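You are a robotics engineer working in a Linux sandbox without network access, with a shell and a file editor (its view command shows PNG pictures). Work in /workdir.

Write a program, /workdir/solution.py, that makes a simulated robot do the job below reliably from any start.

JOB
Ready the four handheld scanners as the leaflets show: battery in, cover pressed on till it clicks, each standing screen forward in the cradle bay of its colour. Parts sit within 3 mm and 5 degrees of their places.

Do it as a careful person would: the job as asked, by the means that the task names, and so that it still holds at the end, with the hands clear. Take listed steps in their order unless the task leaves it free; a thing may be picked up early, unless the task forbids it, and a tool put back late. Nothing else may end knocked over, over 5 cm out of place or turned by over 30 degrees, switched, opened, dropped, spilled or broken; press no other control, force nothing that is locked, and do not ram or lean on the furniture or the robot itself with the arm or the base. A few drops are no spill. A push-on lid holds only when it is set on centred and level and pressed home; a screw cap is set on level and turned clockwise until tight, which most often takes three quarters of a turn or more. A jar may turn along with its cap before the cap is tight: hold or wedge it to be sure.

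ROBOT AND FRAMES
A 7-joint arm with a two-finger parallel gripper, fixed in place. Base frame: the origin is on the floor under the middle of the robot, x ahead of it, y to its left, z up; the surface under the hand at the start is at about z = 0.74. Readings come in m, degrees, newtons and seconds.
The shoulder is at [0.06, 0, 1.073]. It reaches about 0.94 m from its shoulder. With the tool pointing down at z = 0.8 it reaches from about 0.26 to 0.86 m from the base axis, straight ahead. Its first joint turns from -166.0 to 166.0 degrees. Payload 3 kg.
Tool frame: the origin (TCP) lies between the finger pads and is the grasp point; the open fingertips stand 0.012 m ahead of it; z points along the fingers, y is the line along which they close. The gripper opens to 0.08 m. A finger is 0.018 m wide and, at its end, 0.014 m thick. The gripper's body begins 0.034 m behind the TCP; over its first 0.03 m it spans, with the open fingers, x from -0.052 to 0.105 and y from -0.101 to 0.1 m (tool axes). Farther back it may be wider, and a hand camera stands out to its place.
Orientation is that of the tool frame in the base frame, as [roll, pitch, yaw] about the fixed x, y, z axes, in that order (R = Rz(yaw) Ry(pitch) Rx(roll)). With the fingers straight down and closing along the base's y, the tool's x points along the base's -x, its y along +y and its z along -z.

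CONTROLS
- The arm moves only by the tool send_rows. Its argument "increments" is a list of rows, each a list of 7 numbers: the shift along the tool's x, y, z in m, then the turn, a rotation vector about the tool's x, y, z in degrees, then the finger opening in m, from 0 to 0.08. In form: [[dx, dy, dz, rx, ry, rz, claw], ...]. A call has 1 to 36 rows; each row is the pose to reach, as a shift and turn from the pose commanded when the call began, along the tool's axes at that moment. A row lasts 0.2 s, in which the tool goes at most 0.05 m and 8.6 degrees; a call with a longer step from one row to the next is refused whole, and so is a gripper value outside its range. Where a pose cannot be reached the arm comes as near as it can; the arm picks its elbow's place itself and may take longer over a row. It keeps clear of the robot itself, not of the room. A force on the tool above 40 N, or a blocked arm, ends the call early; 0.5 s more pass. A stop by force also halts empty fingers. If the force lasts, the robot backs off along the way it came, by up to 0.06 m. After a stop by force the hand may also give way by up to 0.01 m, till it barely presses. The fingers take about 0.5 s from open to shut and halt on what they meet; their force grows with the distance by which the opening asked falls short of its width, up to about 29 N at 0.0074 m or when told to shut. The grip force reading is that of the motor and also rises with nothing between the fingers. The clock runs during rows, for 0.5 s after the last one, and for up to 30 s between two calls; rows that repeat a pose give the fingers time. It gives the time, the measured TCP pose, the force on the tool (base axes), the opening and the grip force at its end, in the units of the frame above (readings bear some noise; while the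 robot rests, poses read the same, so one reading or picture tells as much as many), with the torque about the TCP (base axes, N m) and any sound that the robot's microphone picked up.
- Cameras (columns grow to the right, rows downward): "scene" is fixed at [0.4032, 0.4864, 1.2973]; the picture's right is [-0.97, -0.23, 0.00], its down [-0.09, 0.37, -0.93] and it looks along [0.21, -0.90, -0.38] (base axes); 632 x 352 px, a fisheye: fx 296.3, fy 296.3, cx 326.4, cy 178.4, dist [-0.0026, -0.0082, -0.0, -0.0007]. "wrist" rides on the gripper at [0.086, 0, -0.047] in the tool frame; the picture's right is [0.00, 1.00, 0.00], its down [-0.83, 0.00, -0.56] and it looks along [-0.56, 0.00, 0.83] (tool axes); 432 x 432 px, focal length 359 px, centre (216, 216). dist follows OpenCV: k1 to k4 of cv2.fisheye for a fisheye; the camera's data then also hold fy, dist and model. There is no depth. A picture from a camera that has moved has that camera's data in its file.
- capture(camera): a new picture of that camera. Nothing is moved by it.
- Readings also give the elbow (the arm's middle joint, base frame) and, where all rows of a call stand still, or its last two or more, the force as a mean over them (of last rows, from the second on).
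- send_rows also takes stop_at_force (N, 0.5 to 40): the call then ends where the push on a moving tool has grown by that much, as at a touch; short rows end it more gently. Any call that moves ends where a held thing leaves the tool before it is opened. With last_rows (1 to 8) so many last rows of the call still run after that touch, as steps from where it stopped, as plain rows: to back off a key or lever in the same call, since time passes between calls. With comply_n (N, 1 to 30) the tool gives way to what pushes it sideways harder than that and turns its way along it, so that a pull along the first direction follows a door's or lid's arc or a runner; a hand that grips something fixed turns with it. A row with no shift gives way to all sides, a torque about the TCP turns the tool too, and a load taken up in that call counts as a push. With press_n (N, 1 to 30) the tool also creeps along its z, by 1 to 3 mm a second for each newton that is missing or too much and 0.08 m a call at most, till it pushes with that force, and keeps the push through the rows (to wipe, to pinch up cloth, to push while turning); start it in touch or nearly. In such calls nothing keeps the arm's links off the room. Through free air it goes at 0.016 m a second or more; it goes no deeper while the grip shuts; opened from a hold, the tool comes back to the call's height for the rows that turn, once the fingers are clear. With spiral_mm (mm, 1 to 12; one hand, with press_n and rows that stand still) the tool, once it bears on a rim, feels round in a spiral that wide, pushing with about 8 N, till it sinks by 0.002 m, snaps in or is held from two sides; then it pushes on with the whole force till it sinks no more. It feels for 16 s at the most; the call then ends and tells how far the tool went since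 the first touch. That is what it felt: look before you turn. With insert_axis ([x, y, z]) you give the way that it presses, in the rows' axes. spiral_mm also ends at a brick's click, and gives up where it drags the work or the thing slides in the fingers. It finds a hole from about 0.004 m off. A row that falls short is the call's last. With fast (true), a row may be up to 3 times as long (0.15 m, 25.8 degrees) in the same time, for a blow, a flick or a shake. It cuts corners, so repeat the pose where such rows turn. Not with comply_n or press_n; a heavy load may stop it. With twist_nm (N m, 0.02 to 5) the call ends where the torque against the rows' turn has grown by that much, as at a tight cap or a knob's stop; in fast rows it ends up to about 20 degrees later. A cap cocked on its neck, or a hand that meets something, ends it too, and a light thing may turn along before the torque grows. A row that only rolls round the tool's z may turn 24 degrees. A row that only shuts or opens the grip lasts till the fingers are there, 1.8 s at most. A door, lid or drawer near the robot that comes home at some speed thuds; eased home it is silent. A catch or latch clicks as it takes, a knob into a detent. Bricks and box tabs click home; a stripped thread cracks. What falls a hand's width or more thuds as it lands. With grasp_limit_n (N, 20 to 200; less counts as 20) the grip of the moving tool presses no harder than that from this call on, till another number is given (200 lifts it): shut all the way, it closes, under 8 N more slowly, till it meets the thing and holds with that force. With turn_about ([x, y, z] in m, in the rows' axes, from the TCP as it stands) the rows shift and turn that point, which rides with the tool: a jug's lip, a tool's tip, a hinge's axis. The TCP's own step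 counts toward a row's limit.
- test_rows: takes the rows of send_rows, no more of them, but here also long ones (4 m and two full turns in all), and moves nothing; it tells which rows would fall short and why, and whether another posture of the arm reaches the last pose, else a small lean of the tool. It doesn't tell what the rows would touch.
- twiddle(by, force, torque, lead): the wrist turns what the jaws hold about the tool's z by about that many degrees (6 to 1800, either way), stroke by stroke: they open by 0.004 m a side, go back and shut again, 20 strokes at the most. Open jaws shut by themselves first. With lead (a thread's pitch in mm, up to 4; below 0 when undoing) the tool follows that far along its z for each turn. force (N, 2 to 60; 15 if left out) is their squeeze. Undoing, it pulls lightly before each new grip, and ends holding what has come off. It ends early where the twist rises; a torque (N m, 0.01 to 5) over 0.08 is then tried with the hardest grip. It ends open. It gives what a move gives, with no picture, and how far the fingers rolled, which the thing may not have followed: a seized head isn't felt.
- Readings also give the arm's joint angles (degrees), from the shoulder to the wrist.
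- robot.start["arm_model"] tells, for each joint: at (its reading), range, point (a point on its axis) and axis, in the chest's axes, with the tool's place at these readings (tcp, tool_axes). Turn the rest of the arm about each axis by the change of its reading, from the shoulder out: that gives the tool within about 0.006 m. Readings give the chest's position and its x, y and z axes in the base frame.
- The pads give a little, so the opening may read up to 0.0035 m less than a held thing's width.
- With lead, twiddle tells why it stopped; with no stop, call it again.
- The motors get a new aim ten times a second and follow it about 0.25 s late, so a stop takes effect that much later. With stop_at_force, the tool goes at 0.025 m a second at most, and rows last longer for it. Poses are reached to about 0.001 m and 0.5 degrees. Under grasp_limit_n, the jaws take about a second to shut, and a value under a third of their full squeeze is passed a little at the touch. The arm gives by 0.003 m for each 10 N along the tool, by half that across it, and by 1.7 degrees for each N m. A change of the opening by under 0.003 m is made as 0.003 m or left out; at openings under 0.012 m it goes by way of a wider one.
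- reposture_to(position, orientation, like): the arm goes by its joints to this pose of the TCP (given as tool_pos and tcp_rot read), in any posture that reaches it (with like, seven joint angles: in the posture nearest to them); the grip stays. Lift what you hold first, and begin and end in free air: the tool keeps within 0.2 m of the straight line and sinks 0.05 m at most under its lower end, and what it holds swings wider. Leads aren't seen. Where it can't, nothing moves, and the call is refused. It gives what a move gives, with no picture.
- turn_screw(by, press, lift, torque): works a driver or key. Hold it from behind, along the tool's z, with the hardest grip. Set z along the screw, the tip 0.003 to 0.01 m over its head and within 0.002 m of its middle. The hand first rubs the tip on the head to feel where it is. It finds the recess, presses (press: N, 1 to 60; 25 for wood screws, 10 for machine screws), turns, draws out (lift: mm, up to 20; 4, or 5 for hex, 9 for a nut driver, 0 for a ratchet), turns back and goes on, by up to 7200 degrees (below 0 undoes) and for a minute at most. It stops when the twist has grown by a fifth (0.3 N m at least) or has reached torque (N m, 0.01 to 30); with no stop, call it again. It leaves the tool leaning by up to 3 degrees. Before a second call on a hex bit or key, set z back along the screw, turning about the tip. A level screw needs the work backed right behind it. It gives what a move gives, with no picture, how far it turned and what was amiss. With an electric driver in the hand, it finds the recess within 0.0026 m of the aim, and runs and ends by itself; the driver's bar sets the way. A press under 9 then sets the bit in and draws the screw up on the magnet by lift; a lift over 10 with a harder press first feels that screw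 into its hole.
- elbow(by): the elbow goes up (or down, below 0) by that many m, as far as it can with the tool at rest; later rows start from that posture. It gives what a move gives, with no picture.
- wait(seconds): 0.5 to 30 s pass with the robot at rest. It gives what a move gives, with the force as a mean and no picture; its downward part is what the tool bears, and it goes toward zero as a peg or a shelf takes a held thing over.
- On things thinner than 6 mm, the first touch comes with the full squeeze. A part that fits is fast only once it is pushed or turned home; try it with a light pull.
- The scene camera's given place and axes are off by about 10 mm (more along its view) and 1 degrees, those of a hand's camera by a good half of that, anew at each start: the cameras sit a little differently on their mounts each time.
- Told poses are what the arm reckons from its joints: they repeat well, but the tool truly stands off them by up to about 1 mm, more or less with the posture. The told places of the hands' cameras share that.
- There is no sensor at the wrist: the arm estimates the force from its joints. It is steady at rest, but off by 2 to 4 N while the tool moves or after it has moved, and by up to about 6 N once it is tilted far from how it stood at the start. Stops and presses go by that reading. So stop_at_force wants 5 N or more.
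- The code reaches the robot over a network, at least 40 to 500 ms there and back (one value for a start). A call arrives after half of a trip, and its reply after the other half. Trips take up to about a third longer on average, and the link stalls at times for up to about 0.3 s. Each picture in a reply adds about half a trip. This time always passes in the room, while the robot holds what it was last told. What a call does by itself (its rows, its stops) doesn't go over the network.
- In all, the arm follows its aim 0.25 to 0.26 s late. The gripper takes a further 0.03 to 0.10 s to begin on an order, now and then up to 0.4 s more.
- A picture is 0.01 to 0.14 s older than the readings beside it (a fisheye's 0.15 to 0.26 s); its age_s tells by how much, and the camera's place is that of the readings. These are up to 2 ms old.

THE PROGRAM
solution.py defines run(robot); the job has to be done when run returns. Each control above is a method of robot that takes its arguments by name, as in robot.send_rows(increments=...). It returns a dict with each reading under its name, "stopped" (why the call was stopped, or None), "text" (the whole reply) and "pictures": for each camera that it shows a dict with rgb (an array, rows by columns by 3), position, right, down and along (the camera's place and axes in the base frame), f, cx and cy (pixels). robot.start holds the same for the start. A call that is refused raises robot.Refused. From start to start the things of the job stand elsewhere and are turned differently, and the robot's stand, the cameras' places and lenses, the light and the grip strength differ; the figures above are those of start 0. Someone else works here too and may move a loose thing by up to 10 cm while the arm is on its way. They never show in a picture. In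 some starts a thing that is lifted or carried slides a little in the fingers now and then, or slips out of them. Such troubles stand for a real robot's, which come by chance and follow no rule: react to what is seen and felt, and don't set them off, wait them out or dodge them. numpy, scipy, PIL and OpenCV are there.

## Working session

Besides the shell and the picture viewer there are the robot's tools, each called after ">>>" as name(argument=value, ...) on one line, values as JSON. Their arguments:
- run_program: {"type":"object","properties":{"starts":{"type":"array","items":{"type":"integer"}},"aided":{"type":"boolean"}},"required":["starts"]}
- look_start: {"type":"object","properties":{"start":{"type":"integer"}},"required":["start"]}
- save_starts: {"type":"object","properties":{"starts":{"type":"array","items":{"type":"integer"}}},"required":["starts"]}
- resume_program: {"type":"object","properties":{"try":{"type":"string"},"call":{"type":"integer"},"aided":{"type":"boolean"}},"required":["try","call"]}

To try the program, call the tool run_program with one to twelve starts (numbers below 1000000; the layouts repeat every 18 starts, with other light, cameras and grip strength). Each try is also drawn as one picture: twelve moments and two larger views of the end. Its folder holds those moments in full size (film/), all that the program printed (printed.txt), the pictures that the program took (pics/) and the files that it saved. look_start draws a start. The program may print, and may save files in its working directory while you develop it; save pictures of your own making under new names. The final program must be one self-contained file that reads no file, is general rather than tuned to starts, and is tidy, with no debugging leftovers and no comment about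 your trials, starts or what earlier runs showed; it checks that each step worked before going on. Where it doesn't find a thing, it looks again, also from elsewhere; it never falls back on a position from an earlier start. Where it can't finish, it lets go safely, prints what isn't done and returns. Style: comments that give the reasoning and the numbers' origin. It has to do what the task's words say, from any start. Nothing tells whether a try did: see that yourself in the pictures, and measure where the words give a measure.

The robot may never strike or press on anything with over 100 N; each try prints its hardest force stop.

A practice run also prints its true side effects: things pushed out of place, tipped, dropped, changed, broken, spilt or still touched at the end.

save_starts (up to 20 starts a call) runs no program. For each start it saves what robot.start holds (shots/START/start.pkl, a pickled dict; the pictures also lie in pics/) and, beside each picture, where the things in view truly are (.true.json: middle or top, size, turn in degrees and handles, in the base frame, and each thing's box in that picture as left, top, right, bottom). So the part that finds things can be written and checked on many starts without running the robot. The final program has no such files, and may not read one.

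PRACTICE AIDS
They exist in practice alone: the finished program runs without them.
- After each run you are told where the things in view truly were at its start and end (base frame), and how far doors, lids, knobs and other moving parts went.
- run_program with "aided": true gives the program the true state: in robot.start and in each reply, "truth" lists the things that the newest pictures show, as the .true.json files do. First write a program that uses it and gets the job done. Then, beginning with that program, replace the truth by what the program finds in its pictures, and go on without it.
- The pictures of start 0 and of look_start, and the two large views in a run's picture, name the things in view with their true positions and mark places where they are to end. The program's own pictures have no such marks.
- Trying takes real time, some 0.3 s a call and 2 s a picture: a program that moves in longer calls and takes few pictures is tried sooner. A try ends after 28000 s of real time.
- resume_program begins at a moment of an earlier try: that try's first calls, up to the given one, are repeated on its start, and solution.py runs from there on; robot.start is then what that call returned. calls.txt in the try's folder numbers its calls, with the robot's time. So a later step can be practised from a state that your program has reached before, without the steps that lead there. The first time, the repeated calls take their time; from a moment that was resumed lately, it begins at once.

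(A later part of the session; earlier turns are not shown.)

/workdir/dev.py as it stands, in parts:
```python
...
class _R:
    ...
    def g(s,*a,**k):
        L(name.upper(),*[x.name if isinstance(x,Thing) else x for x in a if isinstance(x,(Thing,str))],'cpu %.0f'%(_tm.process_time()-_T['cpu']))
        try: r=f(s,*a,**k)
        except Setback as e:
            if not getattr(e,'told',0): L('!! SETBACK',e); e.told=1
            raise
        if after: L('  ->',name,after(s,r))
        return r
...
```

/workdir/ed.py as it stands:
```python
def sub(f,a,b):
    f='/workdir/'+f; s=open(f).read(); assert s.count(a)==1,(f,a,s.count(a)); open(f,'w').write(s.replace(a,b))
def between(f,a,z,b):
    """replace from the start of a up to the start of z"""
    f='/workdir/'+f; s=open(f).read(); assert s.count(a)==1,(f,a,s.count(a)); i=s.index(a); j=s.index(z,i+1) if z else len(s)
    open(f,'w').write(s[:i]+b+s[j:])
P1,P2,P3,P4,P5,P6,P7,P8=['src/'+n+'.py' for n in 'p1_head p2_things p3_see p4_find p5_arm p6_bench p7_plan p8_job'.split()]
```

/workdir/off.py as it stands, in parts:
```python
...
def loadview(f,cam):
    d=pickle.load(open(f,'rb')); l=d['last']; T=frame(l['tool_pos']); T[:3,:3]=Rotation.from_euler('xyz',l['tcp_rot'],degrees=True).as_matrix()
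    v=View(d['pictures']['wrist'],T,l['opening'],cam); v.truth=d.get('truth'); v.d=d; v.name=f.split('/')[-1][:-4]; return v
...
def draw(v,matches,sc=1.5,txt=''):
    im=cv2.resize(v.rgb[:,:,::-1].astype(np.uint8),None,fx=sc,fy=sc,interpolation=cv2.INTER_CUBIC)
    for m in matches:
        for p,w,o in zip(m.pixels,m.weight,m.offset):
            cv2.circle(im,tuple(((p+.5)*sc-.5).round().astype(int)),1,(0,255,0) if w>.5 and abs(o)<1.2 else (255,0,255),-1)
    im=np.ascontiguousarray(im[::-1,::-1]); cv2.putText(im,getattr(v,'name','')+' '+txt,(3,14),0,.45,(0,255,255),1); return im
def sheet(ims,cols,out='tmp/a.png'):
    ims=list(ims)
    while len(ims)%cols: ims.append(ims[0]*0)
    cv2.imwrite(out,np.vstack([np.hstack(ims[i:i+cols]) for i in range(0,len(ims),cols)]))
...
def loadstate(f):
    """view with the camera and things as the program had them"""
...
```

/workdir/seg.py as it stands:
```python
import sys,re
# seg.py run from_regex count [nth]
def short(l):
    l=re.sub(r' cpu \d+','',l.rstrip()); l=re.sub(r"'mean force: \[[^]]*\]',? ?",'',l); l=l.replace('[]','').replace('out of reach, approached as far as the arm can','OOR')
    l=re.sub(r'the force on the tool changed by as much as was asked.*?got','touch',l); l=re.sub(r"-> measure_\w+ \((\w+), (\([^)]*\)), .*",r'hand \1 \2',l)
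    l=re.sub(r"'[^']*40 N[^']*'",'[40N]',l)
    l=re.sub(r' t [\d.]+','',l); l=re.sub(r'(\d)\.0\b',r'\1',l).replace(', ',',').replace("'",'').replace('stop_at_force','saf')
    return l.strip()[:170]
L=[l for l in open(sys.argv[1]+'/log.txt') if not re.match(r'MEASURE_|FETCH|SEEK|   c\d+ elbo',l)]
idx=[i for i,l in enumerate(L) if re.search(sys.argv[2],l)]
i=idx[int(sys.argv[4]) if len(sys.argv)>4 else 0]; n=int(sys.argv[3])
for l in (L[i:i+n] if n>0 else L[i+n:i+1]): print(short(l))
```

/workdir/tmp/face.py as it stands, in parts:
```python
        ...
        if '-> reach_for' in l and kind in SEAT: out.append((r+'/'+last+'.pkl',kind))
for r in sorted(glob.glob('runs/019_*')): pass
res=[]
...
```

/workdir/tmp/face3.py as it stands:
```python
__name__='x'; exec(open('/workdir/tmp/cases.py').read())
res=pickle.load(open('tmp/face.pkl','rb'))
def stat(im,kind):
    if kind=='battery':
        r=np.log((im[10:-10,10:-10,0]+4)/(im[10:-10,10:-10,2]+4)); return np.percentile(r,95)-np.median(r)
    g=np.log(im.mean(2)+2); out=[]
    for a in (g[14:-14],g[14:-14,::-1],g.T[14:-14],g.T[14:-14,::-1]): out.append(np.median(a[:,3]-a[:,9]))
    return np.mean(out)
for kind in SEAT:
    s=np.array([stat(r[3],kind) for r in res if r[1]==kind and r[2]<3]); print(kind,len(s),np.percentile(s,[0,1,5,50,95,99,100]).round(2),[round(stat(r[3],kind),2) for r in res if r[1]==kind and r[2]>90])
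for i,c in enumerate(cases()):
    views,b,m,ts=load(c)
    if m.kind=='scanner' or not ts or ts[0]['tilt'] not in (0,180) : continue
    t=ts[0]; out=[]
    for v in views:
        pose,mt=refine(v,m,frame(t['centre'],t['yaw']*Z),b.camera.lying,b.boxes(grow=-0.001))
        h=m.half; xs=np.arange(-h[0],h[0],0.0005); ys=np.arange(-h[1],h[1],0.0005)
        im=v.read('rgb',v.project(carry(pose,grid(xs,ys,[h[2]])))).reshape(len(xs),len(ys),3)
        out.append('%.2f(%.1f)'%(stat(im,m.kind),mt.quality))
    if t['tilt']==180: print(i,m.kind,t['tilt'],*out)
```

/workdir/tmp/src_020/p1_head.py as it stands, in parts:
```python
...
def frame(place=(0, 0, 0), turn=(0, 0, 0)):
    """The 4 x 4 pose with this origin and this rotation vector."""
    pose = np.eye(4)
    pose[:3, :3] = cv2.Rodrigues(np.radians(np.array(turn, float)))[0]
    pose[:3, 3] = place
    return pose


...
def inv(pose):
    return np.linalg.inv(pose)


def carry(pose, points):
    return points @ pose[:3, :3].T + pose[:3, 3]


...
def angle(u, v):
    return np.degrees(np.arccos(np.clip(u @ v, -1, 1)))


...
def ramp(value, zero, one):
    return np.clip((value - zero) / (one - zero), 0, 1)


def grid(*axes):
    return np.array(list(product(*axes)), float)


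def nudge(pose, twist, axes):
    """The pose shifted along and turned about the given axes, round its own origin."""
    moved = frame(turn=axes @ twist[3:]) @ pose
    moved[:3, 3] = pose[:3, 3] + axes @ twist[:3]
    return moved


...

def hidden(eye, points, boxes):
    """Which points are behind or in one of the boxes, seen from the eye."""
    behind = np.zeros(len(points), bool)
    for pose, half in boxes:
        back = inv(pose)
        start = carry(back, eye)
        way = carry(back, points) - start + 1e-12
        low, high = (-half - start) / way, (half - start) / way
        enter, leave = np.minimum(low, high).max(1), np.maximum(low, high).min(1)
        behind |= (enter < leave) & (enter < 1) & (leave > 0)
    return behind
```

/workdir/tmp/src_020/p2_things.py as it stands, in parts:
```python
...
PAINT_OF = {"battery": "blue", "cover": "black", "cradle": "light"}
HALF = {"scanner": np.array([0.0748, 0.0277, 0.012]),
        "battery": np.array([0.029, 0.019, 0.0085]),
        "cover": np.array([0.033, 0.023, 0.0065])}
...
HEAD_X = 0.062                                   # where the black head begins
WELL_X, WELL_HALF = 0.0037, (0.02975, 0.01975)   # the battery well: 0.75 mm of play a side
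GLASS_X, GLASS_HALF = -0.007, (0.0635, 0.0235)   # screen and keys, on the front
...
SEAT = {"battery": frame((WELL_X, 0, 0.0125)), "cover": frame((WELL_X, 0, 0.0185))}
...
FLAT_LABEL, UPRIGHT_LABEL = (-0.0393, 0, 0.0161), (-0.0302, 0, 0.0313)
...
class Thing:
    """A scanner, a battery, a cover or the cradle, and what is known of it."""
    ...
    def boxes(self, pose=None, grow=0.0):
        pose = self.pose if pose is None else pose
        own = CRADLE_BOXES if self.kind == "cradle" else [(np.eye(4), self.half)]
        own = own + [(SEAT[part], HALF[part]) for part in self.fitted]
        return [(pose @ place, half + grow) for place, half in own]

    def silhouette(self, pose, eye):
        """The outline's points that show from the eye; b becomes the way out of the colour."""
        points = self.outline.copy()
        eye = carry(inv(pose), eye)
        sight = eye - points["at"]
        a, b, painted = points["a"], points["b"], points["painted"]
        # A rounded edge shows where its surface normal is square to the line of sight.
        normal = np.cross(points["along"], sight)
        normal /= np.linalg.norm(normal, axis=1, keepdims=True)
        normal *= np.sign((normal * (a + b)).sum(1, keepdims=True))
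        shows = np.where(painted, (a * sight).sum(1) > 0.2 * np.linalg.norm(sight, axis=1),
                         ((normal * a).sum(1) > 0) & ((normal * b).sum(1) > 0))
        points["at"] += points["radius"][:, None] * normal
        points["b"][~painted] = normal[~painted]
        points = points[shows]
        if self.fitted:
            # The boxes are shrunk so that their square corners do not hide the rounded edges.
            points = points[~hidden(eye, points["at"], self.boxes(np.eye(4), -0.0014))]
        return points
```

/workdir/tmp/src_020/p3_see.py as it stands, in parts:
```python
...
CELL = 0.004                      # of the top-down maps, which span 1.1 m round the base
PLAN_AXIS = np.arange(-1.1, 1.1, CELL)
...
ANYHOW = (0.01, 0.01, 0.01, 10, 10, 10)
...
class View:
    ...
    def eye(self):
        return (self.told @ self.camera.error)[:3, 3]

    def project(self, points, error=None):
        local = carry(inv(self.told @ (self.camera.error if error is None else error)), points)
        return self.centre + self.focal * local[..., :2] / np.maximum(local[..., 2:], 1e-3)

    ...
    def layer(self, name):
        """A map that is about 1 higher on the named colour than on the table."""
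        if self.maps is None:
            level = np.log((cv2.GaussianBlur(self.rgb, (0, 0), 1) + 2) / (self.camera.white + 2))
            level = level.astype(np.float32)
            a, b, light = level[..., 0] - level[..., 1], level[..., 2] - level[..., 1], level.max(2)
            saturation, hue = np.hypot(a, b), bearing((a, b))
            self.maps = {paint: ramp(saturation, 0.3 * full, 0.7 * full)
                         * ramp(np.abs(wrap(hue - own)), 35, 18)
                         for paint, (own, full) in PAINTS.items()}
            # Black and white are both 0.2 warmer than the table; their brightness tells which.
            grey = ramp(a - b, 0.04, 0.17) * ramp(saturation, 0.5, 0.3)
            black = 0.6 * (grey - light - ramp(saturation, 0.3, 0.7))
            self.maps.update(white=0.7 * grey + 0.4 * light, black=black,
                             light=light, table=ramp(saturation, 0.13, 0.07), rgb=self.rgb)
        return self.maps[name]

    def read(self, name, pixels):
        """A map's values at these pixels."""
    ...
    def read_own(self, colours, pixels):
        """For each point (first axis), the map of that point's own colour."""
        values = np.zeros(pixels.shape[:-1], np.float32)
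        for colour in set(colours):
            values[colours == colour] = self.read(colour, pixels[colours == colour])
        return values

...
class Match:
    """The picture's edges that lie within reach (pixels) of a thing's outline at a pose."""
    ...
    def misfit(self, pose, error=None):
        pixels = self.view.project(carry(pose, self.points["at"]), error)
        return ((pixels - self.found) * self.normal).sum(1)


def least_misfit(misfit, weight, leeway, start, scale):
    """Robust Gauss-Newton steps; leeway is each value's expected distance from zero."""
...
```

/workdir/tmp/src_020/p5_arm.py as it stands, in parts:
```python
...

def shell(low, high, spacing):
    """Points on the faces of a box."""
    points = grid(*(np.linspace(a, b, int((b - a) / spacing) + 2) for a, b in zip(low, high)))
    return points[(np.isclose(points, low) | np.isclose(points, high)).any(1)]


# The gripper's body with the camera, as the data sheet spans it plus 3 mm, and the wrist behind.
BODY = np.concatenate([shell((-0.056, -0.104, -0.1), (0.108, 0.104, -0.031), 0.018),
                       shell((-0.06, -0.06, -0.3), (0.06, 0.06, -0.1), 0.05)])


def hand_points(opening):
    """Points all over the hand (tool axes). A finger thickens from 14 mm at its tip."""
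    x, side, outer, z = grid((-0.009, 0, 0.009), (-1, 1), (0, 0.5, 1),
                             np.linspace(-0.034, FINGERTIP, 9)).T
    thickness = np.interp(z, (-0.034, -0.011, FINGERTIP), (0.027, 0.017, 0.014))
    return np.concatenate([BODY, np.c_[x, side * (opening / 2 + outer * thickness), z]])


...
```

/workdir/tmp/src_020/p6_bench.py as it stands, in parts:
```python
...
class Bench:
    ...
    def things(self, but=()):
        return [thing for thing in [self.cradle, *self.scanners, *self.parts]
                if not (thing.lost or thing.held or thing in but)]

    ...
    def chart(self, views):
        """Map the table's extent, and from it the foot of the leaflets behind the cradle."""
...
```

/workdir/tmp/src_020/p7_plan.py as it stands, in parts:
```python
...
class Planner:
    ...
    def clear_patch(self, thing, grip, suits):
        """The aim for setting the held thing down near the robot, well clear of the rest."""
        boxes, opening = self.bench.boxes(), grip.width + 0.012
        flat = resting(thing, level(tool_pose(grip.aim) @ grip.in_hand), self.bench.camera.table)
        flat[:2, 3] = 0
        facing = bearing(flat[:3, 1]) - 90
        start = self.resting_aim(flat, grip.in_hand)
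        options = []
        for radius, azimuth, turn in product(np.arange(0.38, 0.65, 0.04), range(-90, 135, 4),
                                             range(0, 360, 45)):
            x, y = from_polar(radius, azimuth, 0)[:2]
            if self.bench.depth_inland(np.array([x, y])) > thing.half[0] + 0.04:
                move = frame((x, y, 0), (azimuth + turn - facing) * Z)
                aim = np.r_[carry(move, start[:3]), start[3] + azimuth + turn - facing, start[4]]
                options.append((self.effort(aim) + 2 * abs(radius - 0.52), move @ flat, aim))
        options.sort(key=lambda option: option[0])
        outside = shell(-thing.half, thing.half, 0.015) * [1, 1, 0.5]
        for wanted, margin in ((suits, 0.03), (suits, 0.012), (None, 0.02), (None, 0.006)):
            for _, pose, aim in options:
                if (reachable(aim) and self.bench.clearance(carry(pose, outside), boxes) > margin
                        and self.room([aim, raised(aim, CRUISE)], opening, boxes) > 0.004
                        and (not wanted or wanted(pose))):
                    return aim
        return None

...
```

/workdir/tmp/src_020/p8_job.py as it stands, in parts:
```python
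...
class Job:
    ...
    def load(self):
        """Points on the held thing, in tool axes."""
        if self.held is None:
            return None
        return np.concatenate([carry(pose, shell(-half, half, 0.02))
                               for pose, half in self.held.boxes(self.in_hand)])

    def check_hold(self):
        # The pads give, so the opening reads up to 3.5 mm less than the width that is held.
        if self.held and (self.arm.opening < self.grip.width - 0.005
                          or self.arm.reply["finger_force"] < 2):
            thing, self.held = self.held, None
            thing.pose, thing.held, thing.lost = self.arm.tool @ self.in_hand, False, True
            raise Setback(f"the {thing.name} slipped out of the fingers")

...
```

```bash
cd /workdir; sed -i "s/t\['yaw'\]\*Z/(t['yaw']+90)*Z/" tmp/face3.py; cat >> tmp/face3.py <<'EOF'
print([(r[0],round(stat(r[3],'battery'),2),round(r[4],2)) for r in res if r[1]=='battery' and stat(r[3],'battery')<0.75])
EOF
python3 tmp/face3.py
```

```text
battery 306 [0.07 0.69 0.82 0.95 1.05 1.1  1.13] []
cover 272 [-0.16 -0.09 -0.06  0.05  0.19  0.22  0.25] [np.float32(1.16), np.float32(1.19), np.float32(1.33), np.float32(1.27), np.float32(1.29), np.float32(1.29), np.float32(1.26)]
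6 battery 180 0.07(0.8) 0.07(1.0) 0.04(0.9) 0.06(0.7)
8 cover 180 0.22(1.0) 1.02(1.0) 0.00(1.0) 0.75(1.0)
12 cover 180 0.68(1.0) 1.28(1.0) -0.05(1.0) 0.62(1.0)
13 battery 180 0.04(1.0) 0.10(1.0) 0.04(0.9) 0.04(1.0)
18 battery 180 0.05(1.0) 0.05(1.0) 0.04(1.0) 0.04(1.0)
30 battery 180 0.05(1.0) 0.07(1.0) 0.04(1.0) 0.08(0.9)
35 cover 180 0.91(1.0) 1.06(0.9) 0.95(1.0) 0.68(0.9)
36 battery 180 0.04(0.7) 0.07(1.0) 0.04(1.0) 0.05(1.0)
37 battery 180 0.04(1.0) 0.02(1.0) 0.06(0.9) 0.03(0.9)
44 cover 180 0.59(1.0) 0.26(1.0) 1.36(1.0) 1.04(1.0)
49 battery 180 0.02(0.9) 0.02(1.0) 0.04(1.0) 0.05(0.8)
54 cover 180 1.16(1.0) 0.85(1.0) 1.07(1.0) 1.01(1.0)
55 battery 180 0.05(1.0) 0.06(1.0) 0.04(1.0) 0.06(0.9)
56 battery 180 0.06(1.0) 0.05(1.0) 0.03(1.0) 0.07(1.0)
62 cover 180 0.70(1.0) 1.08(1.0) 1.16(1.0) 0.16(1.0)
66 battery 180 0.01(0.4) 0.05(0.9) 0.04(1.0) 0.03(1.0)
[('runs/016_start10/v031.pkl', np.float32(0.69), np.float64(0.92)), ('runs/016_start9/v029.pkl', np.float32(0.73), np.float64(0.81)), ('runs/018_start10/v027.pkl', np.float32(0.62), np.float64(0.95)), ('runs/018_start10/v034.pkl', np.float32(0.69), np.float64(0.9)), ('runs/018_start9/v034.pkl', np.float32(0.73), np.float64(0.96)), ('runs/019_start10/v039.pkl', np.float32(0.71), np.float64(0.99)), ('runs/019_start9/v042.pkl', np.float32(0.73), np.float64(0.99)), ('runs/020_start45/v032.pkl', np.float32(0.07), np.float64(1.0)), ('runs/020_start45/v036.pkl', np.float32(0.69), np.float64(0.76)), ('runs/020_start46/v030.pkl', np.float32(0.73), np.float64(1.0))]
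```

```bash
cd /workdir; python3 seg.py runs/020_start45 '!! SETBACK' -8 0 | cut -c1-150; grep -n "LOOK\|SETBACK\|^FIT\|SHIFT" runs/020_start45/log.txt | sed -n '28,52p' | cut -c1-60 | paste -sd' '; python3 - <<'EOF'
exec(open('/workdir/off.py').read())
ims=[]
for n in (29,30,31,32,33,35):
    v,b=loadstate('runs/020_start45/v%03d.pkl'%n); ims.append(draw(v,[],1))
sheet(ims,3)
EOF
```

```text
c56 send 12  [689.9,191,842.4] F [-1.5,0,1] o 0.0801 0.1 q [5,37,13,102,-12,43,-100]
LOOK v021 c57
c58 send 2  [689.9,191.1,842.4] F [0.2,0.9,-0.7] o 0.0429 0 q [5,37,13,102,-12,43,-100]
c59 send 17 {saf: 7} [689.5,191.1,762.7] F [0.8,-0.4,1.3] o 0.0429 0 q [6,46,11,99,-14,36,-98]
-> lower [-0.3,-0.2,-0.2] [-0.04,0.1]
-> reach_for ([0.658,16.896,0.763,106.643,0],(0.043),(0.038))
c60 send 2  [689.4,191.1,762.7] F [0.5,-0.5,1.6] o 0.0372 29.1 q [6,46,11,99,-14,36,-98]
c61 send 4  [689.5,190.8,821] F [-0.5,1.8,-1.8] o 0 22 q [5,39,13,102,-13,41,-99] [stopped in row 4: the held thing left the tool; the commanded pose 
!! SETBACK the battery slipped out of the fingers
115:  LOOK v024 c72 122:  LOOK v025 c75 127:  LOOK v026 c78 130:FIT green scanner battery cpu 13 133:SHIFT battery cpu 13 137:  LOOK v027 c80 147:  LOOK v028 c86 152:  LOOK v029 c90 156:  LOOK v030 c92 165:!! SETBACK the battery slipped out of the fingers 170:  LOOK v031 c100 172:FIT green scanner battery cpu 14 178:  LOOK v032 c102 187:  LOOK v033 c108 194:  LOOK v034 c111 199:  LOOK v035 c114 202:FIT white scanner battery cpu 14 205:SHIFT battery cpu 14 210:  LOOK v036 c117 220:  LOOK v037 c123 225:  LOOK v038 c127 229:  LOOK v039 c129 238:  LOOK v040 c135 245:  LOOK v041 c138 250:  LOOK v042 c141
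```

View /workdir/tmp/a.png

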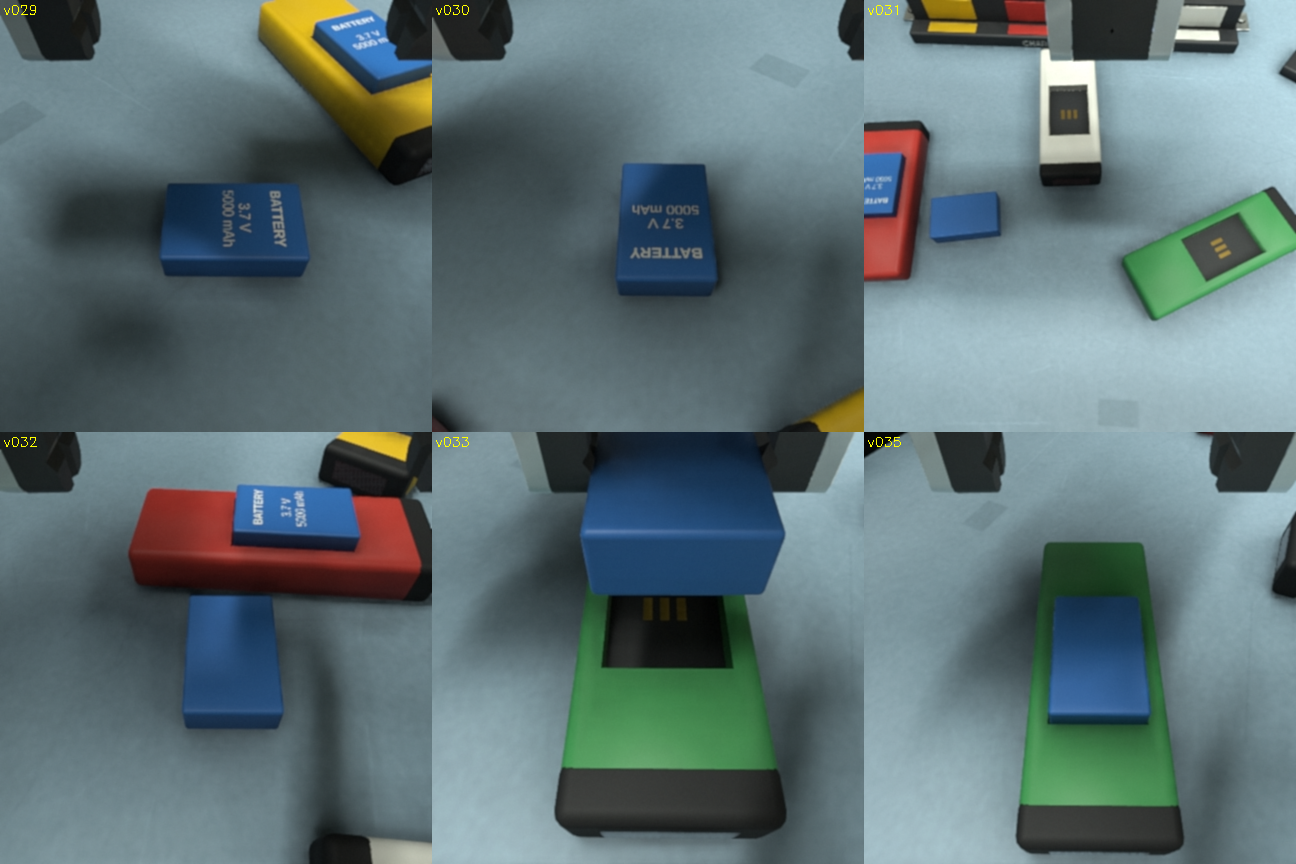

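```bash
cd /workdir; cat > tmp/e.py <<'EOF'
exec(open('/workdir/ed.py').read())
between(P1,'def hidden(eye',None,'''def first_hit(eye, points, boxes):
    """How far along the way from the eye to each point a box is met; 1 is at the point."""
    share = np.full(len(points), np.inf)
    for pose, half in boxes:
        back = inv(pose)
        start = carry(back, eye)
        way = carry(back, points) - start + 1e-12
        low, high = (-half - start) / way, (half - start) / way
        enter, leave = np.minimum(low, high).max(1), np.maximum(low, high).min(1)
        share = np.where((enter < leave) & (leave > 0), np.minimum(enter, share), share)
    return share


def hidden(eye, points, boxes):
    """Which points are behind or in one of the boxes, seen from the eye."""
    return first_hit(eye, points, boxes) < 1


def shell(half, spacing):
    """Points on the faces of a box with these half sizes."""
    points = grid(*(np.linspace(-h, h, int(2 * h / spacing) + 2) for h in half))
    return points[np.isclose(np.abs(points), half).any(1)]


def skin(boxes, spacing):
    return np.concatenate([carry(pose, shell(half, spacing)) for pose, half in boxes])


''')
between(P5,'def shell(low','def hand_points','''# The gripper's body with the camera, as the data sheet spans it plus 3 mm, and the wrist behind.
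BODY = np.concatenate([shell((0.082, 0.104, 0.0345), 0.018) + (0.026, 0, -0.0655),
                       shell((0.06, 0.06, 0.1), 0.05) + (0, 0, -0.2)])


''')
sub(P7,"shell(-thing.half, thing.half, 0.015)","shell(thing.half, 0.015)")
between(P8,'''        if self.held is None:
            return None
        return np.concatenate([carry''','''
    def check_hold''','''        return skin(self.held.boxes(self.in_hand), 0.02) if self.held else None
''')
sub(P2,'''    def silhouette(self, pose, eye):''','''    def paint(self, points):
        """The colours at these points (own axes) of its surface."""
        colours = np.full(len(points), self.colour, "U6")
        (x, _, z), flat = points.T, points[:, :2]
        if self.kind == "cradle":
            colours[:] = np.where(x < UPRIGHT_LABEL[0] + 0.001, "any", "black")
        elif self.kind == "scanner":
            top, on_face = (self.fitted or [None])[-1], np.abs(z) > self.half[2] - 0.001
            glass = (z < 0) & (np.abs(flat - [GLASS_X, 0]) < GLASS_HALF).all(1)
            well = (z > 0) & (np.abs(flat - [WELL_X, 0]) < HALF[top or "battery"][:2] + 1e-4).all(1)
            colours[(x > HEAD_X) | glass & on_face] = "black"
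            colours[well & on_face] = PAINT_OF.get(top, "black")
        return colours

    def silhouette(self, pose, eye):''')
sub(P3,'''light=light, table=ramp(saturation, 0.13, 0.07), rgb=self.rgb)''','''light=light, rgb=self.rgb,
                             table=ramp(saturation, 0.13, 0.07), any=np.ones_like(light))''')
EOF
python3 tmp/e.py; sed -i 's/black=black,\n//' src/p3_see.py; grep -n -A3 "self.maps.update" src/p3_see.py
cat > tmp/cases.py <<'EOF'
exec(open('/workdir/off.py').read())
import re,functools
def cases(pat='runs/019_*'):
    out=[]
    for r in sorted(glob.glob(pat)):
        for l in open(r+'/log.txt'):
            if l.startswith('CASE'):
                w=l.split(); i=w.index('at'); out.append((r,w[1],[int(x) for x in w[2:i]],np.array(w[i+1:],float)))
    return out
@functools.cache
def charted(r):
    import os
    f='tmp/chart_%s.pkl'%r.split('/')[-1]
    if not os.path.exists(f):
        s=open(r+'/log.txt').read(); n=s[:s.index('-> get_bearings')].count('LOOK')
        _,b=loadstate(r+'/v%03d.pkl'%(n+1)); b.chart([loadview(r+'/v%03d.pkl'%k,b.camera) for k in range(1,n+1)])
        pickle.dump((b.inland,b.feet),open(f,'wb'))
    return pickle.load(open(f,'rb'))
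def load(case):
    r,tag,ns,point=case; vs=[loadstate(r+'/v%03d.pkl'%n) for n in ns]; b=vs[0][1]; views=[v for v,_ in vs]
    b.inland,b.feet=charted(r)
    for v in views: v.camera=b.camera
    key={'battery':'blue battery','cover':'cover'}.get(tag,tag.split('_')[0]+' hand')
    ts={tuple(t['centre']):t for v in views for t in v.truth if key in t['name']}
    known=[x.pose[:3,3] for x in b.things()]+[(s.pose@SEAT[k])[:3,3] for s in b.scanners if not s.lost for k in s.fitted]
    ts=[t for t in ts.values() if '_' in tag or min(np.linalg.norm(k-t['centre']) for k in known)>0.008]
    ts.sort(key=lambda t:np.linalg.norm(point[:2]-t['centre'][:2]))
    model=[s for s in b.scanners if s.colour==tag.split('_')[0]][0] if '_' in tag else Thing(tag)
    return views,b,model,ts
EOF
cat > tmp/hunt.py <<'EOF'
__name__='x'; exec(open('/workdir/tmp/cases.py').read())
def cell_of(points): return tuple(np.moveaxis(np.clip(np.round((points[...,:2]-PLAN_AXIS[0])/CELL).astype(int),0,len(PLAN_AXIS)-1),-1,0))
PIXELS=grid(range(0,432,3),range(0,432,3))[:,::-1]
def expect(b,view):
    """Where each line of sight ends on what is known, and how well that explains its colour."""
    rays=np.c_[(PIXELS-view.centre)/view.focal,np.ones(len(PIXELS))]@(view.told@b.camera.error)[:3,:3].T
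    ends=view.eye+rays*((b.camera.table-view.eye[2])/np.minimum(rays[:,2],-0.2))[:,None]
    colours=np.where(b.inland[cell_of(ends)]>0.008,'table','any').astype('U6')
    for thing in b.things():
        share=first_hit(view.eye,ends,thing.boxes()); hit=share<1
        ends[hit]=view.eye+share[hit,None]*(ends[hit]-view.eye)
        colours[hit]=thing.paint(carry(inv(thing.pose),ends[hit]))
    agrees=np.clip(view.read_own(colours,PIXELS),0,1)
    return ends,agrees,view.shows(ends,view.held)
def candidates(b,model,views,rng,n=4000):
    floor=np.full((len(PLAN_AXIS),)*2,b.camera.table)
    known=skin(b.boxes(grow=-0.002),0.003); np.maximum.at(floor,cell_of(known),known[:,2])
    spacing=model.half[0]/4; boxes=model.boxes(np.eye(4))[:1]+model.boxes(np.eye(4))[1:][-1:]
    at=skin(boxes,spacing); normal=np.concatenate([np.trunc(1.001*shell(h,spacing)/h) for _,h in boxes])
    names,which=np.unique(model.paint(at),return_inverse=True); sheets=[]; seeds=[]
    for v in views:
        ends,agrees,shows=expect(b,v)
        gain=np.array([(np.clip(v.read(c,PIXELS),0,1)-agrees)*shows for c in names])
        sheets.append((gain,np.linalg.norm(ends-v.eye,axis=1)))
        own=gain[list(names).index(model.colour)].reshape(144,144)
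        seeds.append(ends[cv2.erode(own,np.ones((3,3))).ravel()>0.4])
    seeds=np.concatenate(seeds)
    if not len(seeds): return []
    def score(turns,places):
        R=turns.as_matrix(); pts=(R@at.T).transpose(0,2,1)+places[:,None]
        rise=(floor[cell_of(pts)]-pts[...,2]).max(1); places[:,2]+=rise; pts[...,2]+=rise[:,None]
        tot=0
        for v,(gain,depth) in zip(views,sheets):
            sight=v.eye-places; w=np.maximum(np.einsum('nji,nj->ni',R,sight/np.linalg.norm(sight,axis=1,keepdims=True))@normal.T,0)
            px=np.round(v.project(pts)/3).astype(int); inside=((px>=0)&(px<144)).all(2); i=np.where(inside,px[...,1]*144+px[...,0],0)
            w*=inside&(np.linalg.norm(pts-v.eye,axis=2)<depth[i]+0.004)
            tot=tot+(w*gain[which,i]).sum(1)
        return tot/len(views)/len(at)
    turns=Rotation.random(n,rng); places=rng.choice(seeds,n)+rng.normal(size=(n,3))*model.half[0]/2
    for k in (1,1,.7,.7,.5,.5,.35,.25,.15,.1):
        s=score(turns,places); R=turns.as_matrix()
        key=np.c_[np.round(places[:,:2]/0.05),np.round(np.abs(R[:,2,2])*1.2)]
        if model.kind=='scanner': key=np.c_[np.round(places[:,:2]/0.06),np.round(0.8*R[:,:,0]),np.round(0.8*R[:,2,2])]
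        order=np.argsort(-s); best=order[np.sort(np.unique(key[order],axis=0,return_index=True)[1])][:20]
        out=[(s[i],frame(places[i],turns[i].as_rotvec(degrees=True))) for i in best]
        idx=np.repeat(best,60); jit=rng.normal(size=(len(idx),6))*k*rng.random((len(idx),1)); jit[::60]=0
        turns=Rotation.from_rotvec(jit[:,3:]*30,degrees=True)*turns[idx]; places=places[idx]+jit[:,:3]*0.018
    return out
def joint(views,thing,start,boxes,leeway=ANYHOW):
    twist=np.zeros(6); I=np.eye(3)
    for reach in (7,4,2.5,2.5):
        ms=[Match(v,thing,nudge(start,twist,I),reach,boxes) for v in views]
        twist=least_misfit(lambda t:np.concatenate([m.misfit(nudge(start,t,I)) for m in ms]),np.concatenate([m.weight for m in ms]),leeway,twist,reach/4)
    pose=nudge(start,twist,I); ms=[Match(v,thing,pose,2.5,boxes) for v in views]
    return pose,ms
def merit(ms): return sum(m.quality*m.seen for m in ms)/max(sum(m.seen for m in ms),1.5)
if len(sys.argv)>1:
    cs=cases(); sel=[int(a) for a in sys.argv[2:]] or [i for i,c in enumerate(cs) if sys.argv[1] in c[1]]
    for i in sel:
        views,b,m,ts=load(cs[i])
        if not ts: continue
        t0=time.time(); cand=candidates(b,m,views,np.random.default_rng(0)); t1=time.time()
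        if not cand: print(i,'no seeds'); continue
        def near(p): return min(ts,key=lambda t:np.linalg.norm(p[:3,3]-t['centre']))
        def err(p):
            t=near(p); a=angle(p[:3,2],Z); dt=a-t['tilt']
            if m.kind!='scanner': dt=min(dt,180-a-t['tilt'],key=abs)
            return '%4.1f mm %4.0f deg'%(np.linalg.norm(p[:3,3]-t['centre'])*1000,dt)
        fits=[]
        for k,(s,p) in enumerate(cand[:8]):
            q,ms=joint(views,m,p,b.boxes(grow=-0.001)); fits.append((merit(ms),k,s,q,p))
        fits.sort(key=lambda f:-f[0]); f=fits[0]
        wrong=[g[0] for g in fits if np.linalg.norm(g[3][:3,3]-near(g[3])['centre'])>0.008]
        print('%2d %s tilt %3d'%(i,m.name[:7],near(f[3])['tilt']),'merit %.2f rank %2d s %.2f'%f[:3],err(f[4]),'->',err(f[3]),'wrong %.2f'%max(wrong,default=0),'%.0f+%.0fs'%(t1-t0,time.time()-t1),flush=True)
EOF
(python3 tmp/hunt.py cover > tmp/h1.txt &  python3 tmp/hunt.py scanner > tmp/h2.txt; wait); cat tmp/h1.txt tmp/h2.txt
```

```text
88:            self.maps.update(white=0.7 * grey + 0.4 * light, black=black,
89-                             light=light, rgb=self.rgb,
90-                             table=ramp(saturation, 0.13, 0.07), any=np.ones_like(light))
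91-        return self.maps[name]
 0 cover tilt  37 merit 0.85 rank  0 s 0.23  4.3 mm   11 deg ->  1.3 mm   -0 deg wrong 0.35 1+0s
 3 cover tilt   0 merit 0.93 rank  0 s 0.27  5.8 mm    6 deg ->  1.6 mm    1 deg wrong 0.48 2+0s
 4 cover tilt  25 merit 0.96 rank  0 s 0.24  5.6 mm    7 deg ->  0.5 mm   -1 deg wrong 0.36 1+0s
 8 cover tilt 180 merit 1.00 rank  0 s 0.24  6.7 mm  -10 deg ->  1.3 mm   -1 deg wrong 0.50 1+0s
 9 cover tilt  34 merit 0.94 rank  0 s 0.23  3.5 mm    4 deg ->  0.9 mm   -0 deg wrong 0.28 2+0s
12 cover tilt 180 merit 1.00 rank  0 s 0.21 11.8 mm  -25 deg ->  2.9 mm   -0 deg wrong 0.47 1+0s
14 cover tilt  25 merit 0.93 rank  0 s 0.25  3.6 mm    0 deg ->  1.9 mm   -0 deg wrong 0.26 2+0s
17 cover tilt  29 merit 0.98 rank  0 s 0.25  0.5 mm   -2 deg ->  1.8 mm   -1 deg wrong 0.19 1+0s
20 cover tilt 156 merit 0.87 rank  0 s 0.23  3.7 mm   12 deg ->  1.7 mm    0 deg wrong 0.25 1+0s
21 cover tilt   0 merit 0.92 rank  3 s 0.22  6.6 mm    6 deg ->  1.7 mm    1 deg wrong 0.27 2+0s
25 cover tilt  33 merit 0.92 rank  0 s 0.03  7.8 mm   12 deg ->  1.3 mm   -1 deg wrong 0.25 1+0s
26 cover tilt   0 merit 0.92 rank  0 s 0.27  2.4 mm   17 deg ->  1.8 mm    1 deg wrong 0.51 2+0s
29 cover tilt  14 merit 0.36 rank  1 s 0.24 13.9 mm   20 deg ->  8.8 mm   -0 deg wrong 0.36 1+0s
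32 cover tilt   0 merit 0.78 rank  1 s 0.19  4.3 mm    1 deg ->  1.8 mm    0 deg wrong 0.41 2+0s
33 cover tilt   0 merit 0.79 rank  0 s 0.24  5.8 mm    2 deg ->  1.5 mm    0 deg wrong 0.35 1+0s
35 cover tilt 180 merit 0.95 rank  0 s 0.29  5.1 mm   -1 deg ->  2.1 mm   -2 deg wrong 0.56 2+0s
38 cover tilt 180 merit 0.99 rank  4 s 0.16  7.2 mm   -3 deg ->  2.3 mm   -1 deg wrong 0.47 1+0s
39 cover tilt  90 merit 1.00 rank  0 s 0.10  5.0 mm   -2 deg ->  1.7 mm   -0 deg wrong 0.41 1+0s
43 cover tilt   0 merit 0.85 rank  0 s 0.23  4.5 mm    7 deg ->  3.0 mm    0 deg wrong 0.45 2+0s
44 cover tilt 180 merit 1.00 rank  0 s 0.23  9.6 mm  -15 deg ->  3.1 mm   -1 deg wrong 0.47 1+0s
47 cover tilt   0 merit 0.99 rank  0 s 0.24  8.5 mm   14 deg ->  1.7 mm    2 deg wrong 0.44 1+0s
50 cover tilt  22 merit 0.89 rank  0 s 0.25  3.7 mm    2 deg ->  1.6 mm    0 deg wrong 0.23 2+0s
51 cover tilt   0 merit 1.00 rank  0 s 0.26  6.5 mm   10 deg ->  1.7 mm    1 deg wrong 0.49 1+0s
54 cover tilt 180 merit 1.00 rank  0 s 0.19  3.7 mm   -4 deg ->  1.9 mm   -0 deg wrong 0.53 2+0s
57 cover tilt   0 merit 0.80 rank  1 s 0.20  8.3 mm    9 deg ->  1.7 mm    0 deg wrong 0.39 2+0s
58 cover tilt   0 merit 0.84 rank  4 s 0.08  0.6 mm    2 deg ->  2.4 mm    0 deg wrong 0.24 1+0s
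60 cover tilt   0 merit 0.95 rank  0 s 0.26  6.5 mm    8 deg ->  2.2 mm    1 deg wrong 0.40 1+0s
62 cover tilt 180 merit 1.00 rank  3 s 0.13  8.5 mm   -8 deg ->  2.4 mm   -0 deg wrong 0.35 1+0s
63 cover tilt   0 merit 0.92 rank  0 s 0.25  0.9 mm   14 deg ->  2.4 mm    0 deg wrong 0.45 1+0s
65 cover tilt  33 merit 0.84 rank  0 s 0.22  3.9 mm    6 deg ->  0.5 mm   -0 deg wrong 0.32 1+0s
68 cover tilt  22 merit 0.94 rank  3 s 0.11  6.8 mm   12 deg ->  1.8 mm    0 deg wrong 0.25 1+0s
69 cover tilt   0 merit 0.83 rank  2 s 0.21  9.2 mm   20 deg ->  1.4 mm    2 deg wrong 0.38 1+0s
 5 white s tilt  90 merit 0.76 rank  1 s 0.14  3.7 mm   17 deg ->  0.6 mm    2 deg wrong 0.47 1+0s
10 red sca tilt  90 merit 0.54 rank  0 s 0.05  4.9 mm   -1 deg ->  0.8 mm    0 deg wrong 0.00 1+0s
11 yellow  tilt 180 merit 0.92 rank  0 s 0.11 15.3 mm   -5 deg ->  1.6 mm   -1 deg wrong 0.59 1+0s
15 yellow  tilt  13 merit 0.94 rank  0 s 0.22  3.7 mm   -2 deg ->  2.6 mm    0 deg wrong 0.32 1+1s
16 green s tilt  90 merit 0.68 rank  0 s 0.08  2.6 mm    1 deg ->  1.8 mm   -0 deg wrong 0.03 1+0s
22 yellow  tilt  10 merit 0.90 rank  0 s 0.23  9.6 mm    3 deg ->  1.0 mm   -0 deg wrong 0.49 1+0s
23 green s tilt   0 merit 0.62 rank  0 s 0.17 15.5 mm  176 deg ->  1.6 mm  179 deg wrong 0.43 1+0s
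27 red sca tilt 170 merit 0.84 rank  3 s 0.09  6.4 mm    3 deg ->  1.1 mm    0 deg wrong 0.62 1+1s
34 red sca tilt  90 merit 0.82 rank  1 s 0.09  5.2 mm    1 deg ->  1.6 mm    0 deg wrong 0.16 1+0s
40 white s tilt 148 merit 0.16 rank  7 s 0.02 211.7 mm  -26 deg -> 207.0 mm  -28 deg wrong 0.16 1+1s
45 red sca tilt  90 merit 0.80 rank  0 s 0.10  2.5 mm   -3 deg ->  2.5 mm    0 deg wrong 0.22 1+1s
46 yellow  tilt  90 merit 0.30 rank  0 s 0.06 14.0 mm    5 deg ->  6.1 mm    4 deg wrong 0.26 1+1s
52 white s tilt  90 merit 0.19 rank  6 s 0.02 268.5 mm  -40 deg -> 254.5 mm  -43 deg wrong 0.19 1+0s
53 green s tilt   0 merit 0.55 rank  2 s 0.14 11.3 mm  176 deg ->  1.8 mm  177 deg wrong 0.44 1+1s
59 red sca tilt  90 merit 0.67 rank  4 s 0.04 13.6 mm   10 deg ->  0.7 mm    0 deg wrong 0.12 1+1s
64 white s tilt 160 merit 0.15 rank  0 s 0.18 131.8 mm   14 deg -> 131.1 mm    2 deg wrong 0.15 1+1s
70 yellow  tilt  90 merit 0.76 rank  0 s 0.08  2.8 mm   -3 deg ->  1.2 mm   -0 deg wrong 0.41 1+0s
71 white s tilt 162 merit 0.89 rank  0 s 0.11  7.6 mm    8 deg ->  1.0 mm   -1 deg wrong 0.63 1+0s
```

```bash
cd /workdir; cat > tmp/hv.py <<'EOF'
import sys; A=sys.argv[1:]; sys.argv=sys.argv[:1]; exec(open('/workdir/tmp/hunt.py').read())
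cs=cases(); ims=[]
for i in map(int,A):
    views,b,m,ts=load(cs[i]); print(i,ts[0]['centre'],ts[0]['tilt'],len(views))
    for v in views[:3]:
        ends,agrees,shows=expect(b,v); g=((np.clip(v.read(m.colour,PIXELS),0,1)-agrees)*shows).reshape(144,144)
        ims.append(cv2.resize(draw(v,[],1),(288,288))); ims.append(cv2.resize(np.repeat(((g[::-1,::-1,None]+1)*127).astype(np.uint8),3,2),(288,288),interpolation=0))
    while len(ims)%6: ims.append(ims[0]*0)
sheet(ims,6)
EOF
python3 tmp/hv.py 40 52 64 46
```

```text
40 [0.585, 0.484, 0.788] 148 4
52 [0.602, 0.153, 0.815] 90 4
64 [0.865, 0.132, 0.779] 160 4
46 [0.378, 0.495, 0.815] 90 4
```

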